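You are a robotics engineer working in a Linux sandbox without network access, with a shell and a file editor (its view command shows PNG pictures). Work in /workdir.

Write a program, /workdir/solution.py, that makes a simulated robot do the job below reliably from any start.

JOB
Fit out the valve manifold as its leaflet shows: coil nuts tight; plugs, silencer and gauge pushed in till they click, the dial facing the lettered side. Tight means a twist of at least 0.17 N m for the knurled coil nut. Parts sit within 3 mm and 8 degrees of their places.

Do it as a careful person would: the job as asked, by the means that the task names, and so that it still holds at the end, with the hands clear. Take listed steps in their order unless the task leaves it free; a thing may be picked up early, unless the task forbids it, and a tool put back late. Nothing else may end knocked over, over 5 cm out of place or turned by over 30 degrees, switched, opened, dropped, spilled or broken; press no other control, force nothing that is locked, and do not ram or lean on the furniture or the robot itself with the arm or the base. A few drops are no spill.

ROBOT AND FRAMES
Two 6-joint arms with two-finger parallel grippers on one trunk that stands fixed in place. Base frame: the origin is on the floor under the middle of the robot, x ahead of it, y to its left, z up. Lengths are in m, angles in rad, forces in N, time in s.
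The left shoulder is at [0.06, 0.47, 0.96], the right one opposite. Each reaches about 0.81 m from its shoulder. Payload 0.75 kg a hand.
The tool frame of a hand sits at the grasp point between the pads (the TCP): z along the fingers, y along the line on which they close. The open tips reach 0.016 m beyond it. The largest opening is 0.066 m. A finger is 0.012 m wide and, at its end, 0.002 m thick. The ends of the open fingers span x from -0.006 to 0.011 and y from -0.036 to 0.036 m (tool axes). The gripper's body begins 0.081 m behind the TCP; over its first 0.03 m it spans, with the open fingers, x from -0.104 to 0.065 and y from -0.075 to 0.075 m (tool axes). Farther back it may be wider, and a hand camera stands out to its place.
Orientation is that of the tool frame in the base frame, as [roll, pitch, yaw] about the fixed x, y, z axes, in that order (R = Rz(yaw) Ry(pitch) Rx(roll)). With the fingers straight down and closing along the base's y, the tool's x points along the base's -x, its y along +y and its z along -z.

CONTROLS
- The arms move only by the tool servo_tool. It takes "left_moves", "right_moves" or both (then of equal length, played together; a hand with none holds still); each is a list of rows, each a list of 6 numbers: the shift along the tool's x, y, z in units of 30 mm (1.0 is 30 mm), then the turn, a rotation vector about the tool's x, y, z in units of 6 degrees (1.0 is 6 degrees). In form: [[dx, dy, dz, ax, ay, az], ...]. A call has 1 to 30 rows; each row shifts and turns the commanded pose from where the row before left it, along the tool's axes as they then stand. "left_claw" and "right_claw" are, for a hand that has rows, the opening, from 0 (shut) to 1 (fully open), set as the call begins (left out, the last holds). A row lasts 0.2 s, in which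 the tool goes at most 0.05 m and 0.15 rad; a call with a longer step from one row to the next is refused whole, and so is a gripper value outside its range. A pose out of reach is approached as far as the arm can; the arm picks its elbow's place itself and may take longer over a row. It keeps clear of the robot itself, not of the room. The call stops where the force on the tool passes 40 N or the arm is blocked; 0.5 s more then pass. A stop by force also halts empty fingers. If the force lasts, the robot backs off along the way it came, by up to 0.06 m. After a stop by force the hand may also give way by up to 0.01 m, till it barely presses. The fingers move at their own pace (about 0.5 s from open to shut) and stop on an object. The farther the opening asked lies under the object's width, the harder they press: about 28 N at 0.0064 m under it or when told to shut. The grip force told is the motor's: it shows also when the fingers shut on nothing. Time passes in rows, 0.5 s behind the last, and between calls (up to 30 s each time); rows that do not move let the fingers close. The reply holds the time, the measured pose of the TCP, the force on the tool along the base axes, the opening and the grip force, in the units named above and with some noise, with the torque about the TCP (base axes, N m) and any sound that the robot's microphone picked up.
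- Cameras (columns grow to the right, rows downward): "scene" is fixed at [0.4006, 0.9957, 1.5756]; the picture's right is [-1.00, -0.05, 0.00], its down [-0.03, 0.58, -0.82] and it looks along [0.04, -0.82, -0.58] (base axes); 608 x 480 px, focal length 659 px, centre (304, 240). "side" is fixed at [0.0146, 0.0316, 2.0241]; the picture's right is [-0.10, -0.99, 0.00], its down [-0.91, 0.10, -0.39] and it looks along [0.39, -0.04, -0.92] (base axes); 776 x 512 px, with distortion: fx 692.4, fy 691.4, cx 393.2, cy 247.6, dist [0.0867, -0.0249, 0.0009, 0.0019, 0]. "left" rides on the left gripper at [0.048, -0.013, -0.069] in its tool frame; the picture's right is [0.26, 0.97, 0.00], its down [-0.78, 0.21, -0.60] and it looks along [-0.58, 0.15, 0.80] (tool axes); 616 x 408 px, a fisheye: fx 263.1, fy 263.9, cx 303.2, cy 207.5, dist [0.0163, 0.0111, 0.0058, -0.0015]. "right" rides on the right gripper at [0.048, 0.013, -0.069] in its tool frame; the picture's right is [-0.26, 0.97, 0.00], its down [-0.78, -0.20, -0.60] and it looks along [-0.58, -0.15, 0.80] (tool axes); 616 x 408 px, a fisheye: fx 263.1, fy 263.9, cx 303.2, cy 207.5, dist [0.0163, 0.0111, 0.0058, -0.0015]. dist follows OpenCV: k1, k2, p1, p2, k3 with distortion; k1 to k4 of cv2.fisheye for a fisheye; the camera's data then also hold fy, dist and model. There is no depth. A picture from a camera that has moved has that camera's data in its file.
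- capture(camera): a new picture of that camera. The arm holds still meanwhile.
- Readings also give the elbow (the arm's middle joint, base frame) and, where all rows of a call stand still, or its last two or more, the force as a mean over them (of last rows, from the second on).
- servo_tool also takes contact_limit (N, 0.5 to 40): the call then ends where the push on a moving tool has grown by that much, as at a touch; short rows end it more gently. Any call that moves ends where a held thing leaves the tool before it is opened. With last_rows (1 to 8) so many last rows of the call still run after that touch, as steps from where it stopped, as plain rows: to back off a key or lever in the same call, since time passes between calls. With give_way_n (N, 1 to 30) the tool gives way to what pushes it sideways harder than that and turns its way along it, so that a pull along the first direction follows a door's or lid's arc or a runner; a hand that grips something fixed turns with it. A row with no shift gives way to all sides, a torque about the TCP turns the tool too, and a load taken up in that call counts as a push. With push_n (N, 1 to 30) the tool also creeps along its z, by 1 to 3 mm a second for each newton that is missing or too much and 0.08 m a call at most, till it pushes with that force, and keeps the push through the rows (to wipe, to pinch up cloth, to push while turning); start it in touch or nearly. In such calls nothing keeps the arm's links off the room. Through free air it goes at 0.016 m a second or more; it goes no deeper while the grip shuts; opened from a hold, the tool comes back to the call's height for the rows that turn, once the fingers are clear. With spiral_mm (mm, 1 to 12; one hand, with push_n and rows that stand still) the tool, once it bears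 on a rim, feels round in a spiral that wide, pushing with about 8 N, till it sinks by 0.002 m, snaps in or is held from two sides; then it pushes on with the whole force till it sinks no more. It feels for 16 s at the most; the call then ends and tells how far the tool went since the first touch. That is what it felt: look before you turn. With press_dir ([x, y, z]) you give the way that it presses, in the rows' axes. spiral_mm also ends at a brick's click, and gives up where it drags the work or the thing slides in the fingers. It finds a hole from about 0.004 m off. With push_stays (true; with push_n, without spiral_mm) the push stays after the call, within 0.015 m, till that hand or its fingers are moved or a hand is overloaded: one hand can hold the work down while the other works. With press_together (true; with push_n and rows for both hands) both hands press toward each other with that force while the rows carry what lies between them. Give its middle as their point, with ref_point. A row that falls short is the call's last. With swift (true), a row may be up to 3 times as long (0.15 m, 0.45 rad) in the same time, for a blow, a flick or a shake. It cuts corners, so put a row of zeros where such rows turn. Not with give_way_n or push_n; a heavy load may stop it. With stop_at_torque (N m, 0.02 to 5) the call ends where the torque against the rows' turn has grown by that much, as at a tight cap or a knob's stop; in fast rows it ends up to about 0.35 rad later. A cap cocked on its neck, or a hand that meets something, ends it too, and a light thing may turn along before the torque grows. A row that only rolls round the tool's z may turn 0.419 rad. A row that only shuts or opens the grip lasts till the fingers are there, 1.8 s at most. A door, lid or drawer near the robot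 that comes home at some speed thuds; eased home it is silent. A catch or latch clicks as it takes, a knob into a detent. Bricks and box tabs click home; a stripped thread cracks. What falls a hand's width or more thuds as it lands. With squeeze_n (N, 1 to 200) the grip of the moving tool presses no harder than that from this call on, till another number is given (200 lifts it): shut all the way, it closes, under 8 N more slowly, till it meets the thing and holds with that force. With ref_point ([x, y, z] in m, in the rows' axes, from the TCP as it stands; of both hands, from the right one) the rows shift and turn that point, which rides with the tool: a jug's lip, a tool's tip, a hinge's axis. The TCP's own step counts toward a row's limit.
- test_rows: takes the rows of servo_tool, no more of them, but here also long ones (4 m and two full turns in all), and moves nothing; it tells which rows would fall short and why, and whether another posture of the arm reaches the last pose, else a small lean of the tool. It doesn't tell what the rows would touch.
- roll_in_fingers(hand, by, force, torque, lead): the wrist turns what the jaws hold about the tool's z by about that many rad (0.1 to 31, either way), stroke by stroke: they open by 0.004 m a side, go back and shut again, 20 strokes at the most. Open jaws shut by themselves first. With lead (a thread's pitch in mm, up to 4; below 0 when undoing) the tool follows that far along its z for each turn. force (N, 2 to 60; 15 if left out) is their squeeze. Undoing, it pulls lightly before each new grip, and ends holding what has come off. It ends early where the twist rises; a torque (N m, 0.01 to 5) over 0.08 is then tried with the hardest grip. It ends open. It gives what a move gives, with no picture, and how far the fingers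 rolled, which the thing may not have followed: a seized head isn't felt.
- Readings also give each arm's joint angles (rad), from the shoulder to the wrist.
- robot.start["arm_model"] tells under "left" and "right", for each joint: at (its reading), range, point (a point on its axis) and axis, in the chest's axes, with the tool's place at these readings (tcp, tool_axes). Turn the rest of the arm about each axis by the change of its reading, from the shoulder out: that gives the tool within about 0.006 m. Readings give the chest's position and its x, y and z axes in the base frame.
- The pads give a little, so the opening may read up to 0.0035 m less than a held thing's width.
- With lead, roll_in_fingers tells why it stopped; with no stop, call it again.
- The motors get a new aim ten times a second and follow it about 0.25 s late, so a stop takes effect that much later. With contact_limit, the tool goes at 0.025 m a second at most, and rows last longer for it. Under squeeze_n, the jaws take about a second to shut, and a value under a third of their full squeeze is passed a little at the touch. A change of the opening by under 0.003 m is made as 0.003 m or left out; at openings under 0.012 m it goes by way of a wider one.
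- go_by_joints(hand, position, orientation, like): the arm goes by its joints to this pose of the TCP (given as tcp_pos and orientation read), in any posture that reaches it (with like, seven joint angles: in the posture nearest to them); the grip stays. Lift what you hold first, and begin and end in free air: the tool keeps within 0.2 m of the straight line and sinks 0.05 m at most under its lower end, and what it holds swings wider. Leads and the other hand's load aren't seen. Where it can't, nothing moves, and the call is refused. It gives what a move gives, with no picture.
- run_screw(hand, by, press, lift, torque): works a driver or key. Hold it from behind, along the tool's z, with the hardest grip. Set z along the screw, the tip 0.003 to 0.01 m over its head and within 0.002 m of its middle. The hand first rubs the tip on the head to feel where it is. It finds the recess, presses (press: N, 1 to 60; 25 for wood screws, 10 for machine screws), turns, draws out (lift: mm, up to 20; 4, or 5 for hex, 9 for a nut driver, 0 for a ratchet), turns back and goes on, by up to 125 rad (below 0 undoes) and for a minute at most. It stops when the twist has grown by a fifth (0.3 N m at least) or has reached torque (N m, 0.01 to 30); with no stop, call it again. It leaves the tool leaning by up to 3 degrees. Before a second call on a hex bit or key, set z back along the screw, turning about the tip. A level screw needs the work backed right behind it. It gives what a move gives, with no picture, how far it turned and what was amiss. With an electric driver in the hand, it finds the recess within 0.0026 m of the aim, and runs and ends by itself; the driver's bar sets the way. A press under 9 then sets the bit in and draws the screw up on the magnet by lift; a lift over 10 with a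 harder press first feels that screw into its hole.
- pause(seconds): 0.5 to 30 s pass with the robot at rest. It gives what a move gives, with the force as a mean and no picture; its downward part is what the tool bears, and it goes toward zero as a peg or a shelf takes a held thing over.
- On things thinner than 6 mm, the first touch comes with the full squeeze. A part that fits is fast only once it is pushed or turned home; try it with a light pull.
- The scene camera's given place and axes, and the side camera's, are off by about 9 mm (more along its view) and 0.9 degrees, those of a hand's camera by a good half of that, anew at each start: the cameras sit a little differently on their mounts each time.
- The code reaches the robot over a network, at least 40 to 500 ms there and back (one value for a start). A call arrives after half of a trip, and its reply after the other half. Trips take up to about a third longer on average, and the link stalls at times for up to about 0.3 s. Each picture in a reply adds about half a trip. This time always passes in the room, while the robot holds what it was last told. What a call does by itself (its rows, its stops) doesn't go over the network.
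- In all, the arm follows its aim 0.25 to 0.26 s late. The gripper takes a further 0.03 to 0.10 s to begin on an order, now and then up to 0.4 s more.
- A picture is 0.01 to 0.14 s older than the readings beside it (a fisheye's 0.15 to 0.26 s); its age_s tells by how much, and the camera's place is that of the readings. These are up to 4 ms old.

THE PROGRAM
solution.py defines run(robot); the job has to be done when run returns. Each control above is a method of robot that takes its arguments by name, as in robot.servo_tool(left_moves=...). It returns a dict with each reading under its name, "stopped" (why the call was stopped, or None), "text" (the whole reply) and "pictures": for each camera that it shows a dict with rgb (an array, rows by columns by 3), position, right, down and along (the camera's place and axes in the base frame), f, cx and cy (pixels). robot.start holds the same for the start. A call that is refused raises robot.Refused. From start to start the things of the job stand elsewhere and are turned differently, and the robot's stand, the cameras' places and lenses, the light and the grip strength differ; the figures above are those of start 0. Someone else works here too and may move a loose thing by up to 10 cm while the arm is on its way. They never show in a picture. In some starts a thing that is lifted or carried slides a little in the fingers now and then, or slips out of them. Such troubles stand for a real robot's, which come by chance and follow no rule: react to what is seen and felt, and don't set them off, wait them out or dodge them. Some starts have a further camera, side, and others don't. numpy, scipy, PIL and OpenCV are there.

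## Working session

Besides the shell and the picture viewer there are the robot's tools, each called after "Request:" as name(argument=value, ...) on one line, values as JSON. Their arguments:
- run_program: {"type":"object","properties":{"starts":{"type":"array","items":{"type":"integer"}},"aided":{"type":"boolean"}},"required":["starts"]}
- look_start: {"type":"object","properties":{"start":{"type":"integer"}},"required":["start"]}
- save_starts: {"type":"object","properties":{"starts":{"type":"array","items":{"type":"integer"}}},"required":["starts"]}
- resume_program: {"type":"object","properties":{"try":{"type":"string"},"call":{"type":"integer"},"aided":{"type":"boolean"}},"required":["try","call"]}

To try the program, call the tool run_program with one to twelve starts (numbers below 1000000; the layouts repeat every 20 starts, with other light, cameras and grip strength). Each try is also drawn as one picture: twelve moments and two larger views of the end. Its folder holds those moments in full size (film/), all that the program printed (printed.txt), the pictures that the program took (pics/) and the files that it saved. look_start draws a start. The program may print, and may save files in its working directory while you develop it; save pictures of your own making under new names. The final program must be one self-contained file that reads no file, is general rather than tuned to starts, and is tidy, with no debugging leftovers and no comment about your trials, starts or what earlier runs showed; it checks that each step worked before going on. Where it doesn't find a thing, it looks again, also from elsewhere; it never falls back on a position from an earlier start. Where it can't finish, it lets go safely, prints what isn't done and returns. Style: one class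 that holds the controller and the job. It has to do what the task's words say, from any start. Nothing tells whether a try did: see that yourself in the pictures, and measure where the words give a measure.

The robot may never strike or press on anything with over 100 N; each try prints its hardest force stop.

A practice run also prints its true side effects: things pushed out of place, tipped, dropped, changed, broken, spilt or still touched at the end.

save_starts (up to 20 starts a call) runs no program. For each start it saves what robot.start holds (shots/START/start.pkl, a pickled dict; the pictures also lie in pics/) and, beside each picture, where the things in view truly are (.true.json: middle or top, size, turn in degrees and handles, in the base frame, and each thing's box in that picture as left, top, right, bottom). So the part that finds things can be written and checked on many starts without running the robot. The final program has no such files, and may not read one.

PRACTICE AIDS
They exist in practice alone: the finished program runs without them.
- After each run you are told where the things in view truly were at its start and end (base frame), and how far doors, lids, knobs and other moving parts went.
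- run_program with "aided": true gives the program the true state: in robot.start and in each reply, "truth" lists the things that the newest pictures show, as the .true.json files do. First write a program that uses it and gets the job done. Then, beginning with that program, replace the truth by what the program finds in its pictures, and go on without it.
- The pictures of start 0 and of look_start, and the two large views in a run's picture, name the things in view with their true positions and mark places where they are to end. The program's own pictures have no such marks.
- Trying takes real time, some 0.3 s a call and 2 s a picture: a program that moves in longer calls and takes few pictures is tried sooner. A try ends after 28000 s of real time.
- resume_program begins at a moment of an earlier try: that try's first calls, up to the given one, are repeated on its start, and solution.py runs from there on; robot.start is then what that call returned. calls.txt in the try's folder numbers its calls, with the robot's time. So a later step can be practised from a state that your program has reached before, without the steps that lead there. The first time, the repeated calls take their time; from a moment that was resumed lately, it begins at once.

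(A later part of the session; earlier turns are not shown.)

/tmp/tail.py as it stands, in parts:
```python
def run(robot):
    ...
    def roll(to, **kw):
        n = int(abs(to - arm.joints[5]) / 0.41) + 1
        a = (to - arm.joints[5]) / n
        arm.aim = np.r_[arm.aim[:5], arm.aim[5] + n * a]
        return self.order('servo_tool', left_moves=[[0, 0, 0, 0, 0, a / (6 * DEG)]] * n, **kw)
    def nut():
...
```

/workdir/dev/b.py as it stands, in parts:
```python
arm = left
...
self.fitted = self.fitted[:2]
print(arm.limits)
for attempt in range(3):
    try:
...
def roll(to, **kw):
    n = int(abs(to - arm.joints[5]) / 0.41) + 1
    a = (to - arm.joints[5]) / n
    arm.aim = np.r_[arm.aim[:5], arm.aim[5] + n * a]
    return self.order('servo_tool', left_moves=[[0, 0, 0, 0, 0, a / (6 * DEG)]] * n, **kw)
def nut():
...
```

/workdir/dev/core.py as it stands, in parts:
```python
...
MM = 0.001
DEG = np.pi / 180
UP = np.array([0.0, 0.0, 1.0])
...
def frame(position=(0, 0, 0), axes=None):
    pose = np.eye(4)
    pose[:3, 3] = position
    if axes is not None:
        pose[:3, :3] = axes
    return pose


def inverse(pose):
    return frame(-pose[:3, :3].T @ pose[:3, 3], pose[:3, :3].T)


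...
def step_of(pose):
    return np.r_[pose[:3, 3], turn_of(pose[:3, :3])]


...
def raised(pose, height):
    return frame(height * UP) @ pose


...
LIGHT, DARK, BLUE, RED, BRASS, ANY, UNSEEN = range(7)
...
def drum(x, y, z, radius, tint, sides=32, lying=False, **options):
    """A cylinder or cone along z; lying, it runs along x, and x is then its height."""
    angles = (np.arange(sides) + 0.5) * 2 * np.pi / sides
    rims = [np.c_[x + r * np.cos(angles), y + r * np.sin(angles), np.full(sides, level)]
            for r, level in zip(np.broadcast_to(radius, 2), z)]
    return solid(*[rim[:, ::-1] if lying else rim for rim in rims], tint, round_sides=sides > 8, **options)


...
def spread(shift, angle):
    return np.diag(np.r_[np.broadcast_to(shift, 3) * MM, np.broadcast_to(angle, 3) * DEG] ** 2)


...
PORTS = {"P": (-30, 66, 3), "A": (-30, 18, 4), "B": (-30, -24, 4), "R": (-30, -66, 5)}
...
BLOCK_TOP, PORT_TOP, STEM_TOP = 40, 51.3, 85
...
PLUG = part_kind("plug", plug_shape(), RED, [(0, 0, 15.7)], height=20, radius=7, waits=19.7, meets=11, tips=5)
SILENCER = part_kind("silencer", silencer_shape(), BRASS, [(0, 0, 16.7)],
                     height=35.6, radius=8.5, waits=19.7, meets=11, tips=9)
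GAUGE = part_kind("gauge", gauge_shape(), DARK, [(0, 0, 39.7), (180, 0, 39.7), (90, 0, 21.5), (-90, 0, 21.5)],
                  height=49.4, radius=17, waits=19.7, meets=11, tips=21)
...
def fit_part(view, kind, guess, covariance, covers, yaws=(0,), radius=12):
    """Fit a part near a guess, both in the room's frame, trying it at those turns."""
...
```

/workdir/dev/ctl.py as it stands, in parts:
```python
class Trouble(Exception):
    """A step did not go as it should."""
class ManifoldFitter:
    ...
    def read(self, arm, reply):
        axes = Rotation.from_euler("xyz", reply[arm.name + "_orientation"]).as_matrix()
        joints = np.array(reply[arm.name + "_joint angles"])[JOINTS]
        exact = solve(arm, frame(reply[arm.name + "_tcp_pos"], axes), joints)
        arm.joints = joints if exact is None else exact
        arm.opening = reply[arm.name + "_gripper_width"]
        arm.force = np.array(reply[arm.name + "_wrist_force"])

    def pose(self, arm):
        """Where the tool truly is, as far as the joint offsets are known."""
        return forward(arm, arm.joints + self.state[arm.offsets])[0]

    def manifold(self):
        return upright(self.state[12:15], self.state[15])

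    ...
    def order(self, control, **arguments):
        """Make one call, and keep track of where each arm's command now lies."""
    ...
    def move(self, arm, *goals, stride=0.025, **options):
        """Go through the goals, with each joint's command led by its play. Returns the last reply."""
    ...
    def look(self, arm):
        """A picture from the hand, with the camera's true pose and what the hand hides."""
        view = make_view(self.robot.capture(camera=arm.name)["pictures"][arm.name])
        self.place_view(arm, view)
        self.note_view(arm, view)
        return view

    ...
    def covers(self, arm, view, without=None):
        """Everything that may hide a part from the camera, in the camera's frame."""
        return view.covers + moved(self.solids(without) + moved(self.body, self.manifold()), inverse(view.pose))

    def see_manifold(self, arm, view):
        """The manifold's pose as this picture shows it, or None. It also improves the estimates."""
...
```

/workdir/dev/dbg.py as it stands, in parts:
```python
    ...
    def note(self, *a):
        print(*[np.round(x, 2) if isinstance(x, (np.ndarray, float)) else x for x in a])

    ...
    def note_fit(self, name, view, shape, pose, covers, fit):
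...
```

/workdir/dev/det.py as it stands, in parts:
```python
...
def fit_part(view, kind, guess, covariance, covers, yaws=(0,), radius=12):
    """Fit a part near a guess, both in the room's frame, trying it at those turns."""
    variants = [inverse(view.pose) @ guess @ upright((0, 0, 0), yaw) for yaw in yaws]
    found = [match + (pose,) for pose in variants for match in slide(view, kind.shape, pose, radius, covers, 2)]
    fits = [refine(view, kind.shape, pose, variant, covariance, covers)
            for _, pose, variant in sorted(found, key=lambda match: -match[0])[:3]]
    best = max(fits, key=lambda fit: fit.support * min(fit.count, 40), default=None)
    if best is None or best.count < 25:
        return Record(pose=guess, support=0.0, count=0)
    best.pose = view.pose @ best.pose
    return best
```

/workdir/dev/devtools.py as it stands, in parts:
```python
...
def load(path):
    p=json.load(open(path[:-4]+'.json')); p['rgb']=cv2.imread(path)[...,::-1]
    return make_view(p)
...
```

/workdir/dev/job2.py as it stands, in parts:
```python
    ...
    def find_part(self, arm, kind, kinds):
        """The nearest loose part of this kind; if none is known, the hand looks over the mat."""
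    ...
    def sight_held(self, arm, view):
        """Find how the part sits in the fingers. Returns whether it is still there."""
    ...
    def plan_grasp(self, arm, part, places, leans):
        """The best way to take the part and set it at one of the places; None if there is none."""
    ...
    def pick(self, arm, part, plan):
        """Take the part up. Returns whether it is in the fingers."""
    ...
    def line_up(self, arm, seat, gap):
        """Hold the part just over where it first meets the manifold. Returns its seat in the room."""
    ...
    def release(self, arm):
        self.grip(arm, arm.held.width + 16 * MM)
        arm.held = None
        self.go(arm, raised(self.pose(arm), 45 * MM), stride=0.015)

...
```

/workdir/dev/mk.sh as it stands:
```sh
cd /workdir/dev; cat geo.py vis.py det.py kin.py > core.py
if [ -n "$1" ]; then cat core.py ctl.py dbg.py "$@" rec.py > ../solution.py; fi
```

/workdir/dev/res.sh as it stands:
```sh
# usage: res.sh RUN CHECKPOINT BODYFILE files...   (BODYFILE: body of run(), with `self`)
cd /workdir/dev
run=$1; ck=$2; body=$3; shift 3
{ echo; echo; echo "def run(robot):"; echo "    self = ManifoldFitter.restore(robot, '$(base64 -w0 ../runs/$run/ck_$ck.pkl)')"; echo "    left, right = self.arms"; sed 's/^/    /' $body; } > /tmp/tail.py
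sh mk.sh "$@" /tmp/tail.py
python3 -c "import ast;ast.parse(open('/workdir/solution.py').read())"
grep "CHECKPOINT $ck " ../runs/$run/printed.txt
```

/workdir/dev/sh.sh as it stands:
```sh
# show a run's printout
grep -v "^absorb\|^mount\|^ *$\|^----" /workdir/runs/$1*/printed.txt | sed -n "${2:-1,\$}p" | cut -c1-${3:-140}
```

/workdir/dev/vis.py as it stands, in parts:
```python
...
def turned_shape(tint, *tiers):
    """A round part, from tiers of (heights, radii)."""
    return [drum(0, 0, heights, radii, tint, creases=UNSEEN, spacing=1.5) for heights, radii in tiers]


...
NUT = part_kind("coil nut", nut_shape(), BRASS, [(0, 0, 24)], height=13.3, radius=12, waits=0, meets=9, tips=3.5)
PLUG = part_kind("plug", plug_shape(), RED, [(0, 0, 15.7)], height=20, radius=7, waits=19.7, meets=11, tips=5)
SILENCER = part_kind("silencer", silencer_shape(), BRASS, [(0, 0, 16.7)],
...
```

```bash
cd /workdir/dev; sh sh.sh 020 1,150 200 | grep -v "^spot\|^settle\|^left_\|^right_\|^chest\|^fit"
```

```text
[[-3.05433 -1.81514  0.03491 -3.05433 -1.8326  -3.05433]
 [ 3.05433  1.22173  3.10669  3.05433  2.19911  3.05433]]
 #1[276] l servo 16 {'left_claw': 0.5757575757575757} p [499.6 259.2 811.4] F [ 2 -2  5] w 37.0 g 0 Tz -0.04 
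 #3[280] l servo 9  p [493.1 266.1 765.8] F [-3  0  4] w 37.0 g 0 Tz 0.00 
   pick miss [ 0.73  0.33  0.14 -0.03  0.7   0.12]
 #5[283] l servo 4 {'left_claw': 0.0} p [494.3 266.  765.3] F [-2  1  6] w 23.5 g 33 Tz -0.04 
   in hand [-0.23  0.    0.62 -0.1  -0.36  0.13]
 #6[285] l servo 5  p [493.1 266.6 800.8] F [-2  1 -7] w 23.5 g 33 Tz 0.02 
 #7[290] l servo 15  p [423.6  63.  867.6] F [ 3 -3  4] w 23.5 g 33 Tz -0.03 
   held change [ 0.63 -0.09 -0.41  0.02  0.86  0.01]
   line [ 8.83 -4.74 26.6   0.25  0.41 -1.94]
 #9[293] l servo 5  p [420.7  72.3 854.9] F [ 14 -16  -2] w 23.5 g 33 Tz -0.04 
   held change [-0.31 -0.08  0.28 -0.    0.62 -0.  ]
   line [-0.04 -0.53 14.41  0.16  0.77 -0.14]
 #11[296] l servo 2  p [420.6  72.9 851.8] F [ 13 -16  -2] w 23.5 g 33 Tz -0.03 
   line [-0.12 -0.26 11.38  0.06 -0.16  0.09]
 #12[297] l servo 3  p [420.2  72.9 850.5] F [ 2 -5  9] w 23.5 g 33 Tz 0.01 
   line [-0.33 -0.54 10.07 -0.11 -0.22  0.13] 0.1
 #13[300] l servo 7 {'stop_at_torque': 0.15} p [420.9  72.5 849.8] F [0 0 3] w 22.4 g 33 Tz -0.02 
   line [   0.28   -0.06    9.38    3.83   -0.09 -159.79] -2.7
 #14[301] l servo 2 {'left_claw': 0.5151515151515151} p [420.9  72.6 849.7] F [-3  3  2] w 34.3 g 0 Tz -0.01 
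 #15[303] l servo 7  p [422.   73.4 849.3] F [-3  3  2] w 34.3 g 0 Tz 0.03 
NUT [ 0.66 -0.2   9.45 -0.65 -0.51  0.  ] tool [ 1.93  0.46 27.69]
 #17[305] l servo 1  p [420.8  72.8 848.6] F [-5  8  1] w 34.3 g 0 Tz 0.00 
 #18[307] l servo 2 {'left_claw': 0.0} p [420.5  72.4 848.5] F [ 4 -3  8] w 23.5 g 33 Tz 0.06 
 #19[308] l servo 15 {'stop_at_torque': 0.15} p [420.5  72.4 848.4] F [ 4 -3  9] w 23.5 g 33 Tz 0.11 
   line [  0.04  -0.17   7.93  -4.01  -0.88 179.02] -3.06
 #20[309] l servo 2 {'left_claw': 0.5151515151515151} p [419.9  72.2 847.7] F [-8  9  1] w 33.5 g 0 Tz -0.06 
 #21[310] l servo 8  p [419.3  70.8 847.8] F [ 2 -2  3] w 33.5 g 0 Tz 0.06 
NUT [ 0.38 -0.28  9.33 -0.85 -0.05  0.  ] tool [-0.73 -2.35 26.43]
 #23[313] l servo 1  p [418.7  70.6 847. ] F [0 1 2] w 33.5 g 0 Tz 0.04 
 #24[315] l servo 2 {'left_claw': 0.0} p [420.5  72.4 847. ] F [-6  8 -1] w 23.8 g 33 Tz -0.02 
 #25[316] l servo 15 {'stop_at_torque': 0.15} p [420.5  72.4 847. ] F [-9 13  0] w 23.8 g 33 Tz 0.02 
   line [  0.03   0.28   6.54  -3.92  -2.81 177.95] -3.06
 #26[317] l servo 2 {'left_claw': 0.5151515151515151} p [417.9  69.8 846.8] F [ 1 -1  2] w 33.8 g 0 Tz 0.00 
 #27[319] l servo 8  p [417.1  69.5 846.5] F [ 1 -1  2] w 33.8 g 0 Tz 0.03 
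NUT [ 0.35 -0.28  8.95 -1.15 -0.55 -0.  ] tool [-2.68 -3.84 25.25]
 #29[321] l servo 1  p [416.9  69.6 846.1] F [2 1 1] w 33.8 g 1 Tz 0.03 
 #30[323] l servo 2 {'left_claw': 0.0} p [420.5  72.1 846. ] F [4 1 1] w 23.2 g 33 Tz 0.02 
 #31[324] l servo 15 {'stop_at_torque': 0.15} p [420.5  72.1 846. ] F [4 0 4] w 23.2 g 32 Tz 0.00 
   line [  0.32   0.35   5.52  -4.06  -4.18 177.33] -3.06
 #32[325] l servo 2 {'left_claw': 0.5151515151515151} p [416.5  69.5 845.9] F [2 1 2] w 34.3 g 0 Tz -0.01 
 #33[326] l servo 8  p [416.4  69.5 845.7] F [-1  5  0] w 34.3 g 1 Tz 0.02 
NUT [ 0.51 -0.29  8.97 -0.81 -0.35 -0.  ] tool [-3.21 -4.08 24.43]
 #35[329] l servo 1  p [416.3  69.4 845.6] F [ 4 -1  2] w 34.6 g 1 Tz 0.01 
 #36[330] l servo 2 {'left_claw': 0.0} p [420.1  71.9 845.3] F [ 8 -2  3] w 23.0 g 33 Tz 0.02 
 #37[332] l servo 15 {'stop_at_torque': 0.15} p [420.2  71.9 845.3] F [0 7 1] w 23.0 g 33 Tz -0.01 
   line [  0.25   0.47   4.93  -4.02  -6.14 176.33] -3.06
 #38[333] l servo 2 {'left_claw': 0.5151515151515151} p [415.7  69.6 845.1] F [-1  5  1] w 34.3 g 1 Tz 0.03 
 #39[334] l servo 8  p [415.7  69.6 845.1] F [-2  6  1] w 34.3 g 2 Tz 0.08 
NUT [ 0.53 -0.1   8.73 -0.58 -0.53 -0.  ] tool [-3.91 -3.68 23.94]
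 #41[337] l servo 1  p [415.8  69.  844.1] F [ 9 -5  3] w 34.3 g 2 Tz 0.01 
 #42[339] l servo 2 {'left_claw': 0.0} p [418.9  71.5 843.8] F [10 -4  3] w 22.1 g 32 Tz 0.05 
 #43[340] l servo 15 {'stop_at_torque': 0.15} p [418.8  71.5 843.9] F [ 1 10 -1] w 22.1 g 33 Tz 0.00 
   line [ -0.42  -0.5    3.52  -4.02  -7.64 175.45] -3.06
 #44[342] l servo 2 {'left_claw': 0.5151515151515151} p [414.5  69.1 843.9] F [-2  8 -1] w 34.8 g 2 Tz 0.05 
 #45[343] l servo 8  p [414.4  69.1 843.9] F [ 0  8 -1] w 34.8 g 2 Tz 0.06 
NUT [ 0.46 -0.32  8.8  -1.27 -0.17  0.  ] tool [-4.63 -4.11 22.51]
 #47[345] l servo 1  p [414.4  69.5 842. ] F [ 5  4 -1] w 34.8 g 2 Tz 0.00 
 #48[347] l servo 2 {'left_claw': 0.0} p [417.6  72.5 842.2] F [ 0 12  0] w 21.9 g 33 Tz 0.04 
 #49[348] l servo 15 {'stop_at_torque': 0.15} p [417.6  72.5 842.2] F [7 3 0] w 21.9 g 33 Tz 0.03 
   line [ -2.01  -0.31   1.82  -3.6   -9.13 174.44] -3.06
 #50[350] l servo 2 {'left_claw': 0.5151515151515151} p [414.   69.3 841.9] F [ 7 -1  2] w 34.8 g 2 Tz 0.03 
 #51[351] l servo 8  p [413.8  69.3 842. ] F [ 0  9 -3] w 34.8 g 2 Tz 0.00 
NUT [ 0.64 -0.35  8.92 -1.31 -0.5   0.  ] tool [-5.03 -3.9  20.85]
 #53[353] l servo 1  p [413.7  69.2 841.8] F [6 3 2] w 34.8 g 2 Tz 0.05 
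 #54[355] l servo 2 {'left_claw': 0.0} p [417.2  71.9 842. ] F [7 6 1] w 21.6 g 34 Tz 0.04 
 #55[356] l servo 15 {'stop_at_torque': 0.15} p [417.3  71.9 841.8] F [13 -1  0] w 21.6 g 33 Tz 0.11 
   line [ -1.8   -0.55   1.46  -3.64 -10.69 173.47] -3.06
 #56[358] l servo 2 {'left_claw': 0.5151515151515151} p [413.5  69.1 841.5] F [10 -3  3] w 34.6 g 2 Tz 0.09 
 #57[359] l servo 8  p [413.5  69.  841.4] F [9 0 2] w 34.6 g 3 Tz 0.13 
NUT [ 0.56 -0.49  8.99 -1.16 -0.4   0.  ] tool [-5.19 -3.98 20.21]
 #59[361] l servo 1  p [413.2  69.3 839.9] F [14 -7  3] w 34.8 g 4 Tz 0.05 
 #60[367] l servo 2 {'left_claw': 0.0} p [412.4  69.  840.5] F [6 6 1] w 32.7 g 33 Tz -0.15 
```

```bash
cd /workdir/dev; python3 - <<'E'
s=open('b.py').read()
s=s.replace("print(arm.limits)\n","")
s=s.replace("""    n = int(abs(to - arm.joints[5]) / 0.41) + 1
    a = (to - arm.joints[5]) / n
    arm.aim = np.r_[arm.aim[:5], arm.aim[5] + n * a]
""","""    n = int(abs(to + arm.aim[5]) / 0.41) + 1
    a = (to + arm.aim[5]) / n
    arm.aim = np.r_[arm.aim[:5], -to]
""")
open('b.py','w').write(s)
E
sh res.sh 018_start6 C b.py job1.py job2.py
```

```text
CHECKPOINT C call 64
```

Request:
resume_program(try="018_start6", call=118)

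```text
start 6: the program ran to its end; ended at 405 s after 60 calls; force stops 0; side effects: vm nut0 is still touched; picture: runs/021_start6/film.png
truly, at the start (base frame, m): solenoid coil middle [0.572, 0.267, 0.766], turned -20.0 degrees; solenoid coil middle [0.577, 0.193, 0.766], turned -98.0 degrees; solenoid coil middle [0.571, 0.121, 0.766], turned -170.0 degrees; knurled coil nut middle [0.49, 0.26, 0.755], turned -90.0 degrees; knurled coil nut middle [0.49, 0.194, 0.755], turned -90.0 degrees; knurled coil nut middle [0.49, 0.128, 0.755], turned -90.0 degrees; pressure gauge middle [0.59, -0.21, 0.787], turned -90.0 degrees; blanking plug middle [0.52, -0.21, 0.772], turned -90.0 degrees; blanking plug middle [0.52, -0.29, 0.772], turned -90.0 degrees; bronze silencer middle [0.59, -0.29, 0.78], turned -90.0 degrees; valve manifold middle [0.55, -0.03, 0.79], turned -90.0 degrees; valve kit board middle [0.52, -0.03, 0.754], turned -90.0 degrees
truly, at the end (base frame, m): solenoid coil middle [0.421, 0.013, 0.806], turned -89.0 degrees; solenoid coil middle [0.421, 0.069, 0.806], turned -89.0 degrees; solenoid coil middle [0.567, 0.122, 0.766], turned -170.0 degrees; knurled coil nut middle [0.414, 0.069, 0.832], turned -121.0 degrees; knurled coil nut middle [0.489, 0.195, 0.755], turned -90.0 degrees; knurled coil nut middle [0.489, 0.129, 0.755], turned -90.0 degrees; pressure gauge middle [0.589, -0.209, 0.787], turned -90.0 degrees; blanking plug middle [0.519, -0.289, 0.772], turned -90.0 degrees; bronze silencer middle [0.589, -0.289, 0.78], turned -90.0 degrees; valve manifold middle [0.392, 0.069, 0.79], turned -90.0 degrees; valve kit board middle [0.519, -0.029, 0.754], turned -90.0 degrees; towel middle [0.796, 0.195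, 0.759], its own corners [[0.779, 0.186, 0.741], [0.737, 0.111, 0.752], [0.846, 0.11, 0.741], [0.881, 0.313, 0.741]], 25% lying open
5  0.96]
absorb 6.29 [ -1.17   2.51   5.62 -29.54 -19.76 -36.93] [398.76  72.52 745.38   5.87]
fit054 nut sup 0.68 120 [420.18  73.08 823.52] [0.66 0.17 0.96]
NUT [-0.55  0.28  2.43  0.75  0.02  0.  ] tool [ 0.38  2.71 18.21]
 #59[403] l servo 8  p [420.9  75.6 839.4] F [ 2 -3  1] w 34.0 g 0 Tz -0.03 
 #60[405] l servo 2 {'left_claw': 0.0} p [419.4  75.1 839.3] F [-1  0  1] w 23.5 g 33 Tz -0.06 
-------------------------------------------------------------------------------------------------------------------------------------------------------------------------------------------------------------------------------------------------------------------------------------------------------------------------------------------------------------------------------------------------------------------------------------------------------------------------------------------------------------------------------------------------------------------------------------------------------------------------------------------------------------------------------------------------------------------------------------------------------------------------------------------------------------------------------------------------------------------------------------------------------------------------------------------------------------------------------------------------------------------------------------------------------------------------------------------------------------------------------------------------------------------------------------------------------------------------------------------------------------------------------------------------------------------------------------------------------------------------------------------------------------------------------------------------------------------------------------------------------------------------------------------------------------------------------------------------------------------------------------------------------------------------------------------------------------------------------------------------------------------------------------------------------------------------------------------------------------------------------------------------------------------------------------------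-----------------------------------------------------------------------------------------------------------------------------------------------------------------------------------------------------------------------------------------
```

```bash
cd /workdir/dev; sh sh.sh 021 12,150 200 | grep -v "^spot\|^settle\|^left_\|^right_\|^chest\|^fit"
```

```text
   line [ 8.   -4.44 26.28  0.4   0.5  -1.68]
 #9[294] l servo 5  p [421.5  71.4 857.9] F [ 14 -16  -2] w 23.5 g 33 Tz -0.06 
   held change [-0.24 -0.09  0.21 -0.02  0.82 -0.  ]
   line [ 0.23 -0.43 16.82  0.07  0.94 -0.02]
 #11[297] l servo 3  p [421.4  71.9 851.9] F [ 13 -16  -3] w 23.5 g 33 Tz -0.04 
   line [ 0.26 -0.25 10.78 -0.01 -0.15  0.07]
 #12[298] l servo 2  p [421.   72.1 851.2] F [-1  1  7] w 23.5 g 33 Tz 0.02 
   line [-0.17 -0.43 10.07 -0.13 -0.16  0.18] 0.1
 #13[301] l servo 8 {'stop_at_torque': 0.15} p [419.1  73.8 849.5] F [ 2 -3 13] w 22.1 g 32 Tz 0.04 
   line [  -1.41   -0.16    8.36    2.85   -0.6  -170.4 ] -2.88
 #14[302] l servo 2 {'left_claw': 0.5151515151515151} p [420.   73.3 848.1] F [-6  7  2] w 34.0 g 0 Tz 0.04 
 #15[305] l servo 8  p [421.3  73.1 847.5] F [-1  0  2] w 34.0 g 0 Tz -0.02 
NUT [-0.7   0.42  9.58  1.01  0.38 -0.  ] tool [ 0.3   0.73 26.41]
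 #17[309] l servo 8  p [421.5  73.1 846.5] F [ 2 -4  3] w 34.0 g 0 Tz 0.00 
 #18[310] l servo 2 {'left_claw': 0.0} p [420.7  72.1 846.6] F [-7  7  0] w 23.5 g 33 Tz 0.02 
 #19[314] l servo 15 {'stop_at_torque': 0.15} p [422.   71.5 845.8] F [ 2 -3  1] w 22.1 g 33 Tz 0.02 
   line [   2.62    0.25    4.73    4.27   -0.84 -169.78] -2.87
 #20[316] l servo 2 {'left_claw': 0.5151515151515151} p [420.9  72.9 845. ] F [0 0 0] w 34.0 g 0 Tz 0.07 
 #21[318] l servo 8  p [420.2  74.6 844.6] F [-10  10   0] w 34.0 g 0 Tz 0.01 
NUT [-0.74  0.36  8.34  0.84  0.62  0.  ] tool [-1.02  2.21 23.49]
 #23[323] l servo 8  p [421.   74.  844.3] F [-1  0  1] w 34.0 g 0 Tz 0.01 
 #24[324] l servo 2 {'left_claw': 0.0} p [420.2  73.6 844.3] F [-2  1  1] w 23.8 g 33 Tz 0.01 
 #25[328] l servo 15 {'stop_at_torque': 0.15} p [419.8  73.5 843.6] F [-5  3  0] w 23.8 g 33 Tz 0.04 
   line [  -0.71    0.17    2.48    2.85   -0.6  -170.19] -2.88
 #26[330] l servo 2 {'left_claw': 0.5151515151515151} p [419.9  74.  843.5] F [-2  3  0] w 33.8 g 0 Tz 0.03 
 #27[332] l servo 8  p [420.2  73.9 843.3] F [ 1 -3  1] w 33.8 g 0 Tz -0.03 
NUT [-0.61  0.24  7.04  0.83  0.36 -0.  ] tool [-0.78  1.27 22.06]
 #29[336] l servo 8  p [420.3  74.2 842.8] F [1 0 1] w 33.8 g 0 Tz -0.03 
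 #30[338] l servo 2 {'left_claw': 0.0} p [419.9  73.9 842.8] F [-10  10   0] w 23.5 g 33 Tz 0.03 
 #31[342] l servo 15 {'stop_at_torque': 0.15} p [420.4  73.2 842.2] F [ 2 -4  1] w 22.1 g 32 Tz 0.01 
   line [   0.03    0.31    1.08    3.09   -0.56 -170.42] -2.88
 #32[343] l servo 2 {'left_claw': 0.5151515151515151} p [420.4  74.  842.2] F [-1  1 -1] w 34.3 g 0 Tz 0.00 
 #33[346] l servo 8  p [420.6  73.9 841.7] F [ 6 -6  1] w 34.3 g 0 Tz 0.00 
NUT [-0.65  0.31  6.06  0.83  0.22 -0.  ] tool [-0.26  1.19 20.58]
 #35[350] l servo 8  p [420.   74.5 841.2] F [ 1 -3  1] w 34.3 g 0 Tz 0.00 
 #36[351] l servo 2 {'left_claw': 0.0} p [419.6  74.2 841. ] F [ 4 -6  3] w 23.5 g 33 Tz -0.03 
 #37[356] l servo 15 {'stop_at_torque': 0.15} p [420.   73.  840.5] F [ 4 -5  0] w 22.1 g 33 Tz 0.06 
   line [  -0.19   -0.1    -0.59    3.05   -0.73 -169.91] -2.88
 #38[357] l servo 2 {'left_claw': 0.5151515151515151} p [420.   74.3 840.3] F [-3  2 -1] w 34.0 g 0 Tz 0.04 
 #39[360] l servo 8  p [419.8  74.8 840.3] F [ 4 -6  1] w 34.0 g 0 Tz -0.02 
NUT [-0.62  0.36  4.91  0.98  0.15 -0.  ] tool [-1.2   2.05 19.29]
 #41[364] l servo 8  p [419.7  75.1 840.2] F [-1  0  0] w 34.0 g 0 Tz -0.04 
 #42[365] l servo 2 {'left_claw': 0.0} p [419.4  74.8 840.2] F [-2  0  1] w 23.8 g 33 Tz -0.07 
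 #43[370] l servo 15 {'stop_at_torque': 0.15} p [418.6  74.5 839.6] F [-5  5  0] w 23.5 g 34 Tz 0.06 
   line [  -2.42   -0.03   -1.51    2.09   -0.51 -169.68] -2.87
 #44[372] l servo 2 {'left_claw': 0.5151515151515151} p [419.1  75.1 839.8] F [-4  4 -1] w 33.5 g 0 Tz 0.02 
 #45[374] l servo 8  p [419.7  74.5 839.5] F [ 8 -9  1] w 33.5 g 0 Tz 0.00 
NUT [-0.47  0.3   3.69  0.82  0.13 -0.  ] tool [-0.74  1.55 18.35]
 #47[378] l servo 8  p [419.2  75.1 839.6] F [-1  1 -1] w 33.5 g 0 Tz 0.00 
 #48[380] l servo 2 {'left_claw': 0.0} p [419.1  74.9 839.6] F [-5  5  0] w 23.5 g 33 Tz -0.04 
 #49[384] l servo 15 {'stop_at_torque': 0.15} p [419.5  73.8 839.4] F [-6  6 -1] w 22.1 g 33 Tz 0.08 
   line [  -1.19    0.23   -1.66    2.49   -0.45 -170.54] -2.89
 #50[386] l servo 2 {'left_claw': 0.5151515151515151} p [419.6  74.2 839.5] F [ 2 -3  0] w 34.0 g 0 Tz -0.04 
 #51[389] l servo 8  p [420.8  76.9 839.3] F [ 1 -2  0] w 34.0 g 0 Tz -0.05 
NUT [-0.55  0.24  2.56  0.87 -0.19 -0.  ] tool [ 0.33  3.69 18.19]
 #53[392] l servo 8  p [420.9  76.2 839.4] F [1 0 1] w 34.0 g 0 Tz -0.01 
 #54[394] l servo 2 {'left_claw': 0.0} p [419.3  74.7 839.3] F [0 0 0] w 23.5 g 33 Tz -0.06 
 #55[396] l servo 15 {'stop_at_torque': 0.15} p [420.8  75.1 839.3] F [ 4 -4  4] w 22.1 g 33 Tz -0.33 stopped in row 4 (left hand): the torque grew by the amount asked; the commanded pose is n
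   line [ -1.53   0.98  -1.84  -1.73   0.79 103.92] 1.9
 #56[398] l servo 2 {'left_claw': 0.5151515151515151} p [421.2  75.6 839.3] F [ 1 -2  1] w 34.0 g 0 Tz 0.02 
 #57[400] l servo 5  p [421.1  75.5 839.3] F [-1  1  0] w 34.0 g 0 Tz 0.00 
NUT [-0.55  0.28  2.43  0.75  0.02  0.  ] tool [ 0.38  2.71 18.21]
 #59[403] l servo 8  p [420.9  75.6 839.4] F [ 2 -3  1] w 34.0 g 0 Tz -0.03 
 #60[405] l servo 2 {'left_claw': 0.0} p [419.4  75.1 839.3] F [-1  0  1] w 23.5 g 33 Tz -0.06 
```

```bash
cd /workdir/dev; python3 - <<'E'
import cv2,numpy as np,pickle
log=pickle.load(open('../runs/021_start6/log.pkl','rb'))
ims=[]
for i in (16,40,52,58):
    im=np.asarray(log[i][2]['pictures']['left']['rgb'])[::-1,::-1,::-1]
    ims.append(cv2.resize(im[150:310,230:390],None,fx=4,fy=4,interpolation=cv2.INTER_CUBIC))
cv2.imwrite('/tmp/m.png',np.vstack([np.hstack(ims[:2]),np.hstack(ims[2:])]))
print(log[55][2]['text'][:900])
E
```

```text
time: 396.1
left_tcp_pos: [0.4149, 0.0723, 0.8423]
left_orientation: [3.13, -0.03, -2.058]
left_wrist_force: [4.4, -3.8, 3.5]
left_wrist_torque: [-0.15, -0.1, -0.33]
left_gripper_width: 0.0221
left_gripper_force: 32.6
left_joint angles: [0.831, 0.756, 0.0, 1.14, 0.035, 1.248, 1.904]
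left_elbow: [0.228, 0.2862, 1.138]
right_tcp_pos: [0.345, -0.4244, 1.0034]
right_orientation: [3.121, -0.038, -3.093]
right_wrist_force: [-0.6, 0.1, 0.4]
right_wrist_torque: [0.02, -0.04, 0.0]
right_gripper_width: 0.0343
right_gripper_force: 0.0
right_joint angles: [0.141, -0.187, 0.0, 1.97, 0.024, 1.396, 0.086]
right_elbow: [0.063, -0.4699, 1.266]
left joints allow a turn about the tool's z of: [4.887, -1.047]
chest position: [-0.0002, 0.0002, 0.9599]
chest axes: [[1.0, 0.0, 0.0001], [0.0, 1.0, -0.0001], [-0.0001, 0.0001, 1.0]]
stopped in row 4 (left hand): the torque grew by the amount asked; the commanded 
```

View /tmp/m.png

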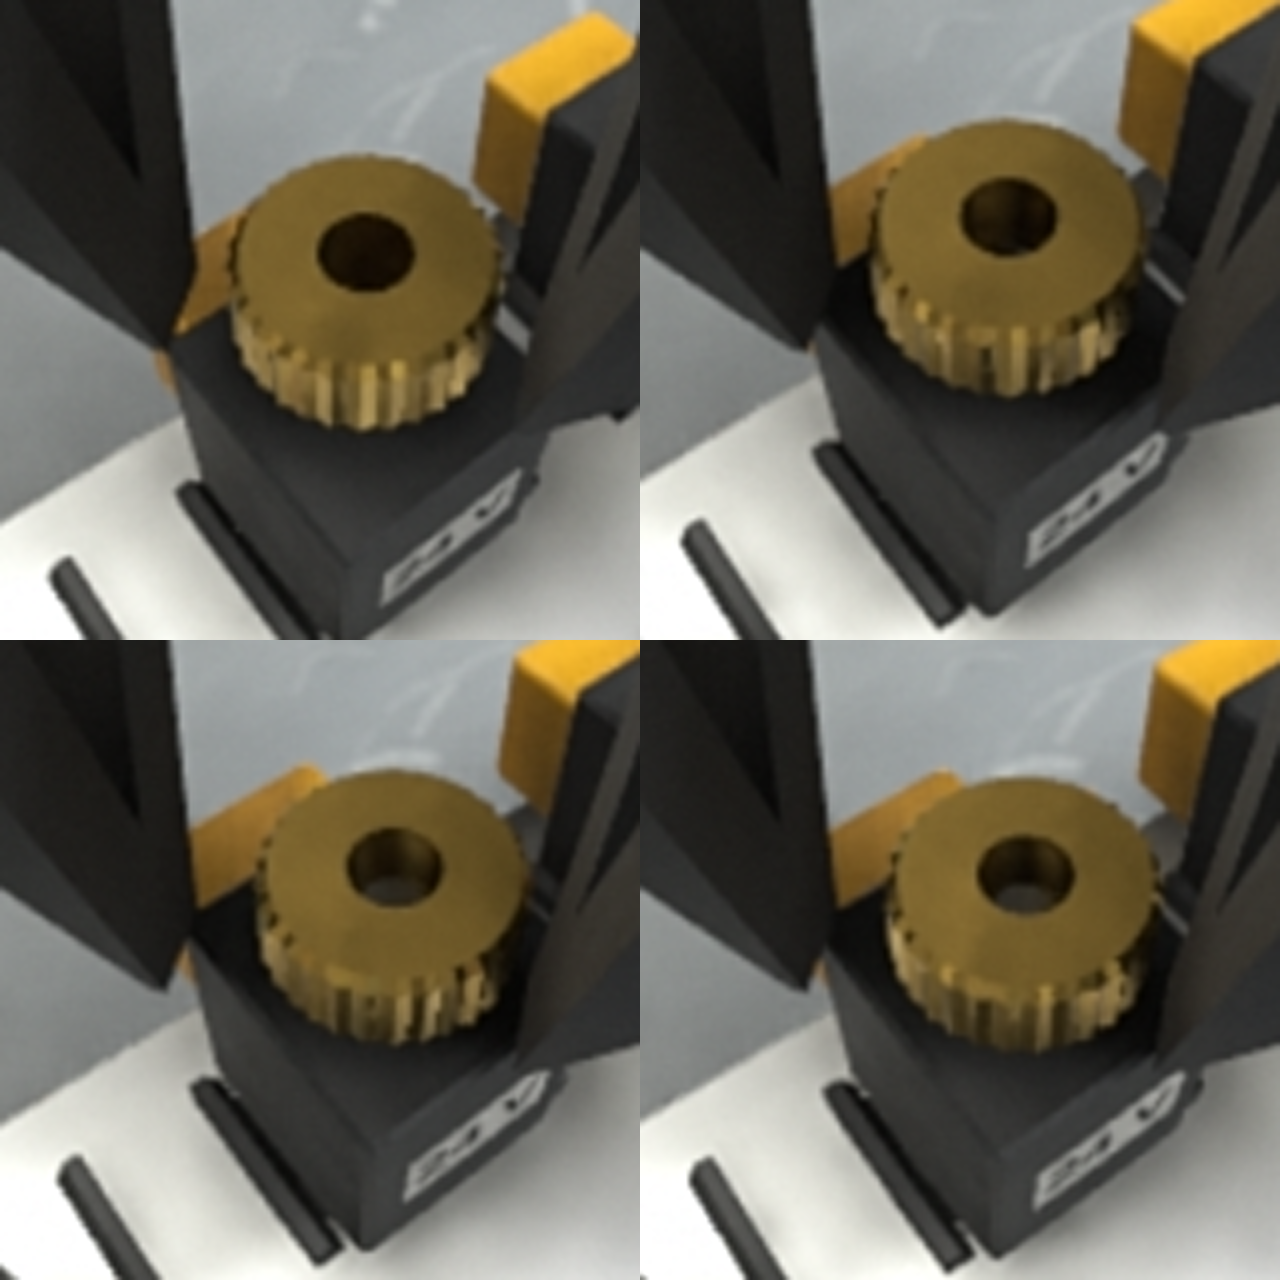

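```bash
cd /workdir/dev; cat > b.py <<'E'
arm = right
self.loose = []
def line():
    self.note('   line', step_of(inverse(place) @ self.pose(arm) @ arm.held.pose) / np.repeat([MM, DEG], 3))
def check(kind, seat):
    v = self.look(arm)
    seen = self.see_manifold(arm, v)
    M = seen if seen is not None else self.manifold()
    f = fit_part(v, kind, raised(M @ seat, 2 * MM), spread((0.3, 0.3, 5), (1, 1, 0.1 if kind.round else 5)), self.covers(arm, v), radius=16)
    self.note_fit('check', v, kind.shape, inverse(v.pose) @ f.pose, self.covers(arm, v), f)
    self.note('SEATED', kind.name, step_of(inverse(M @ seat) @ f.pose) / np.repeat([MM, DEG], 3))
for kind, port in ((PLUG, 'A'), (PLUG, 'B'), (SILENCER, 'R'), (GAUGE, 'P')):
    x, y, _ = PORTS[port]
    seat = frame(np.array([x, y, PORT_TOP]) * MM)
    for attempt in range(3):
        try:
            part = self.find_part(arm, kind, (PLUG, SILENCER, GAUGE))
            plan = self.plan_grasp(arm, part, [self.manifold() @ seat], (0, 10, 20, 30))
            self.note('plan', plan.cost, step_of(plan.grasp), plan.start[:3, 3])
            seat = inverse(self.manifold()) @ plan.end
            if not self.pick(arm, part, plan):
                raise Trouble('pick')
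            place = self.line_up(arm, seat, 2 * MM)
            break
        except Trouble as t:
            print('TROUBLE', t)
            if arm.opening > 0.003: raise
            arm.held = None; self.loose = []
    self.move(arm, raised(place, 5 * MM) @ inverse(arm.held.pose), stride=0.002); line()
    for n in (5, 12, 20, 28):
        r = self.order('servo_tool', right_moves=[[0.0] * 6] * 8, push_n=n, press_dir=(-UP @ self.pose(arm)[:3, :3]).tolist()); line()
        if 'click' in r['text']: break
    self.sight_held(arm, self.look(arm)); line()
    self.release(arm)
    check(kind, seat)
    self.fitted.append((kind, seat))
E
sh res.sh 012_start6 R b.py job1.py job2.py
```

```text
CHECKPOINT R call 77
```

Request:
resume_program(try="012_start6", call=77)

```text
start 6: the program ran to its end; ended at 209 s after 10 calls; force stops 0; side effects: vm plug1 is still touched; vm plug1 does not stay where it was left; picture: runs/022_start6/film.png
truly, at the start (base frame, m): solenoid coil middle [0.572, 0.267, 0.766], turned -20.0 degrees; solenoid coil middle [0.577, 0.193, 0.766], turned -98.0 degrees; solenoid coil middle [0.571, 0.121, 0.766], turned -170.0 degrees; knurled coil nut middle [0.49, 0.26, 0.755], turned -90.0 degrees; knurled coil nut middle [0.49, 0.194, 0.755], turned -90.0 degrees; knurled coil nut middle [0.49, 0.128, 0.755], turned -90.0 degrees; pressure gauge middle [0.59, -0.21, 0.787], turned -90.0 degrees; blanking plug middle [0.52, -0.21, 0.772], turned -90.0 degrees; blanking plug middle [0.52, -0.29, 0.772], turned -90.0 degrees; bronze silencer middle [0.59, -0.29, 0.78], turned -90.0 degrees; valve manifold middle [0.55, -0.03, 0.79], turned -90.0 degrees; valve kit board middle [0.52, -0.03, 0.754], turned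 -90.0 degrees
truly, at the end (base frame, m): solenoid coil middle [0.572, 0.267, 0.766], turned -20.0 degrees; solenoid coil middle [0.576, 0.193, 0.766], turned -98.0 degrees; solenoid coil middle [0.571, 0.121, 0.766], turned -170.0 degrees; knurled coil nut middle [0.489, 0.194, 0.755], turned -90.0 degrees; knurled coil nut middle [0.489, 0.128, 0.755], turned -90.0 degrees; pressure gauge middle [0.589, -0.21, 0.787], turned -90.0 degrees; blanking plug middle [0.519, -0.21, 0.772], turned -90.0 degrees; blanking plug middle [0.366, -0.009, 0.831], turned -59.0 degrees; bronze silencer middle [0.589, -0.29, 0.78], turned -90.0 degrees; valve manifold middle [0.394, -0.026, 0.79], turned -90.0 degrees; valve kit board middle [0.519, -0.03, 0.754], turned -90.0 degrees; sliding jaw middle [0.61, 0.478, 0.751], turned 92.0 degrees; fixed jaw middle [0.61, 0.542, 0.751], turned 92.0 degrees; clamping knob middle [0.697, 0.458, 0.758], turned -90.0 degrees; aluminium billet middle [0.701, 0.54, 0.757], turned 2.0 degrees
 0.  0.]
TROUBLE the plug is not in the fingers
Traceback (most recent call last):
  File "solution.py", line 1195, in run
    try: _run(r)
         ~~~~^^^
  File "solution.py", line 1167, in run
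    place = self.line_up(arm, seat, 2 * MM)
  File "solution.py", line 1112, in line_up
    raise Trouble("the %s is not in the fingers" % kind.name)
<run_path>.Trouble: the plug is not in the fingers

------------------------------------------------------------------------------------------------------------------------------------------------------------------------------------------------------------------------------------------------------------------------------------------------------------------------------------------------------------------------------------------------------------------------------------------------------------------------------------------------------------------------------------------------------------------------------------------------------------------------------------------------------------------------------------------------------------------------------------------------------------------------------------------------------------------------------------------------------------------------------------------------------------------------------------------------------------------------------------------------------------------------------------------------------------------------------------------------------------------------------------------------------------------------------------------------------------------------------------------------------------------------------------------------------------------------------------------------------------------------------------------------------------------------------------------------------------------------------------------------------------------------------------------------------------------------------------------------------------------------------------------------------------------------------------------------------------------------------------------------------------------------------------------------------------------------------------------------------------------------------------------------------------------------------------------------------------------------------------------------------------------------------------------------------------------------------------------------------------------------------------------------------------------------------------
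```

```bash
cd /workdir/dev; sh sh.sh 022 1,190 200 | grep -v "^settle\|^left_\|^right_\|^chest"
```

```text
 #1[179] r servo 16 {'right_claw': 1.0} p [ 474.  -281.1  936. ] F [ 0  1 -7] w 65.9 g 0 Tz 0.01 
spot plug [ 532.06 -285.52  763.02] 0.91 57
spot plug [ 530.62 -204.9   762.9 ] 0.89 66
spot silencer [ 602.37 -284.48  763.3 ] 0.94 98
spot silencer [ 567.56 -430.48  763.46] 0.08 98
spot silencer [ 479.76 -431.43  763.66] 0.07 97
spot silencer [ 631.7  -429.25  763.98] 0.08 98
spot silencer [ 500.58 -431.01  763.62] 0.06 98
spot gauge [ 430.76 -150.19  763.94] 0.39 59
spot gauge [ 601.04 -203.77  762.56] 0.81 129
spot gauge [ 624.24 -259.97  765.22] 0.35 82
spot gauge [ 767.29 -321.56  765.29] 0.59 87
plan 3.21 [0.   0.   0.02 0.   3.14 0.  ] [ 0.53 -0.29  0.76]
 #3[194] r servo 9 {'right_claw': 0.44999999999999996} p [ 531.8 -287.3  817.3] F [2 1 4] w 30.0 g 0 Tz 0.03 
fit015 plug sup 1.0 47 [ 530.16 -285.67  763.95] [-0.15 -0.04 15.  ]
 #5[198] r servo 7  p [ 529.7 -286.4  786. ] F [0 0 4] w 30.0 g 0 Tz -0.06 
fit016 plug sup 1.0 50 [ 529.69 -285.57  764.03] [-0.12  0.18 15.  ]
   pick miss [ 0.24 -0.83 -0.35  0.02  0.32 -0.09]
 #7[201] r servo 4 {'right_claw': 0.0} p [ 529.6 -286.6  785.3] F [ 0 -1  7] w 12.7 g 33 Tz 0.03 
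   in hand [ 0.5   0.    0.34  0.24 -0.3  -0.11]
 #8[203] r servo 5  p [ 529.7 -285.9  821.9] F [-1  0 -7] w 12.7 g 33 Tz 0.01 
 #9[208] r servo 19  p [372.7  -6.2 845.5] F [2 2 4] w 12.7 g 33 Tz 0.06 
fit017 held plug sup 0.0 0 [373.37  -6.09 824.23] [-0.61 -0.64 45.2 ]
   held change [ 0.  0. -0.  0.  0.  0.]
TROUBLE the plug is not in the fingers
Traceback (most recent call last):
  File "solution.py", line 1195, in run
    try: _run(r)
         ~~~~^^^
  File "solution.py", line 1167, in run
    place = self.line_up(arm, seat, 2 * MM)
  File "solution.py", line 1112, in line_up
    raise Trouble("the %s is not in the fingers" % kind.name)
<run_path>.Trouble: the plug is not in the fingers
```

```bash
cd /workdir/dev; python3 - <<'E'
import cv2,numpy as np,pickle
a=cv2.imread('../runs/022_start6/fit016.jpg'); b=cv2.imread('../runs/022_start6/fit017.jpg')
print(a.shape)
cv2.imwrite('/tmp/m.png',np.hstack([cv2.resize(i[250:700,400:850],None,fx=1.4,fy=1.4) for i in (a,b)]))
E
```

```text
(816, 1232, 3)
```

View /tmp/m.png

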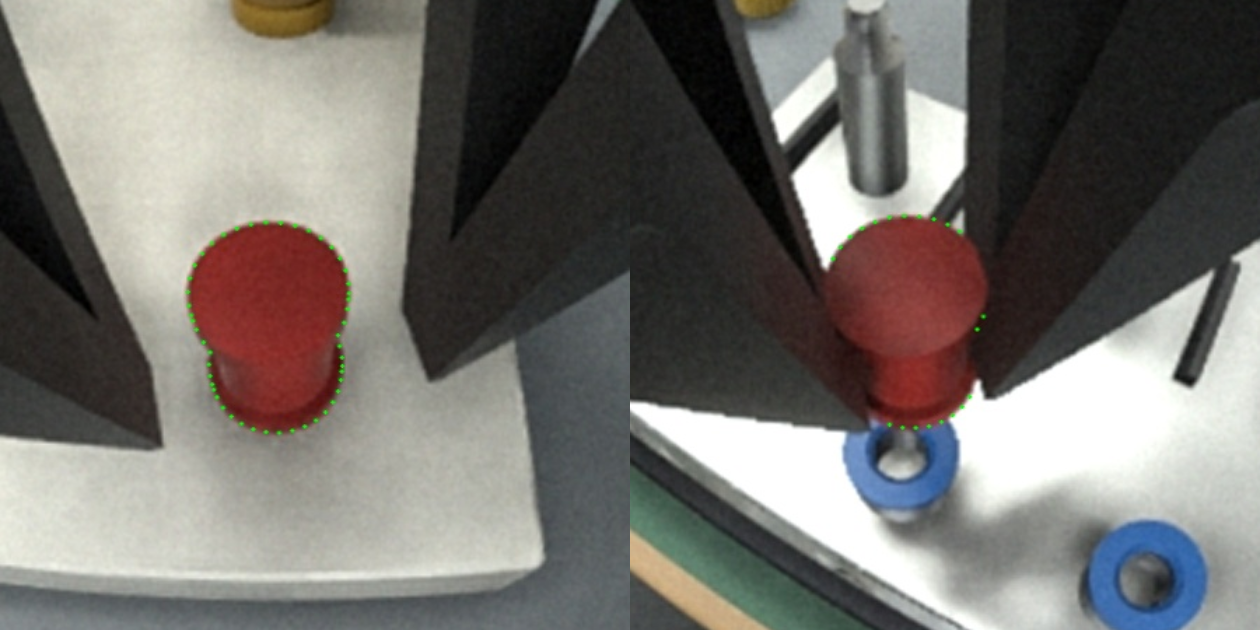

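```bash
cd /workdir/dev; python3 - <<'E'
s=open('vis.py').read()
s=s.replace("drum(0, 0, heights, radii, tint, creases=UNSEEN, spacing=1.5)","drum(0, 0, heights, radii, tint, sides=56, creases=UNSEEN, spacing=1)")
s=s.replace("[(0, 0, 15.7)]","[(0, 0, 14)]")
open('vis.py','w').write(s)
s=open('det.py').read()
s=s.replace("best.count < 25","best.count < 20")
open('det.py','w').write(s)
E
sh res.sh 012_start6 R b.py job1.py job2.py
```

```text
CHECKPOINT R call 77
```

Request:
resume_program(try="012_start6", call=77)

```text
start 6: the program ran to its end; ended at 371 s after 82 calls; force stops 0; side effects: vm plug1 is still touched; picture: runs/023_start6/film.png
truly, at the start (base frame, m): solenoid coil middle [0.572, 0.267, 0.766], turned -20.0 degrees; solenoid coil middle [0.577, 0.193, 0.766], turned -98.0 degrees; solenoid coil middle [0.571, 0.121, 0.766], turned -170.0 degrees; knurled coil nut middle [0.49, 0.26, 0.755], turned -90.0 degrees; knurled coil nut middle [0.49, 0.194, 0.755], turned -90.0 degrees; knurled coil nut middle [0.49, 0.128, 0.755], turned -90.0 degrees; pressure gauge middle [0.59, -0.21, 0.787], turned -90.0 degrees; blanking plug middle [0.52, -0.21, 0.772], turned -90.0 degrees; blanking plug middle [0.52, -0.29, 0.772], turned -90.0 degrees; bronze silencer middle [0.59, -0.29, 0.78], turned -90.0 degrees; valve manifold middle [0.55, -0.03, 0.79], turned -90.0 degrees; valve kit board middle [0.52, -0.03, 0.754], turned -90.0 degrees
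truly, at the end (base frame, m): solenoid coil middle [0.572, 0.267, 0.766], turned -20.0 degrees; solenoid coil middle [0.577, 0.194, 0.766], turned -98.0 degrees; solenoid coil middle [0.571, 0.122, 0.766], turned -170.0 degrees; knurled coil nut middle [0.49, 0.195, 0.755], turned -90.0 degrees; knurled coil nut middle [0.49, 0.129, 0.755], turned -90.0 degrees; pressure gauge middle [0.365, 0.041, 0.82], turned -90.0 degrees; blanking plug middle [0.365, -0.049, 0.806], turned -56.0 degrees; blanking plug middle [0.365, -0.007, 0.806], turned -34.0 degrees; bronze silencer middle [0.364, -0.091, 0.813], turned -59.0 degrees; valve manifold middle [0.395, -0.025, 0.79], turned -90.0 degrees; valve kit board middle [0.52, -0.029, 0.754], turned -90.0 degrees; sliding jaw middle [0.61, 0.478, 0.751], turned 92.0 degrees; fixed jaw middle [0.61, 0.542, 0.751], turned 92.0 degrees; clamping knob middle [0.697, 0.458, 0.758], turned -90.0 degrees; aluminium billet middle [0.701, 0.54, 0.757], turned 2.0 degrees
 1.75  -1.81   0.08]
 #80[368] r servo 2 {'right_claw': 0.843939393939394} p [368.   51.6 804.5] F [ 5 11 17] w 54.8 g 0 Tz -0.10 
 #81[370] r servo 4  p [360.1  41.2 808.7] F [ 0  0 -7] w 55.1 g 0 Tz 0.07 
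fit049 manifold sup 0.53 644 [403.11 -20.68 744.27] [-0.   -0.73  0.47]
fit050 check sup 0.78 128 [371.68  44.19 796.86] [-1.64  0.09  0.89]
SEATED gauge [ 0.51  0.29  1.72 -1.64  0.09  0.35]
------------------------------------------------------------------------------------------------------------------------------------------------------------------------------------------------------------------------------------------------------------------------------------------------------------------------------------------------------------------------------------------------------------------------------------------------------------------------------------------------------------------------------------------------------------------------------------------------------------------------------------------------------------------------------------------------------------------------------------------------------------------------------------------------------------------------------------------------------------------------------------------------------------------------------------------------------------------------------------------------------------------------------------------------------------------------------------------------------------------------------------------------------------------------------------------------------------------------------------------------------------------------------------------------------------------------------------------------------------------------------------------------------------------------------------------------------------------------------------------------------------------------------------------------------------------------------------------------------------------------------------------------------------------------------------------------------------------------------------------------------------------------------------------------------------------------------------------------------------------------------------------------------------------------------------------------------------------------------------------------------------------------------------------------------------------------------------------------------------------------------------------------------------------------------------
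```

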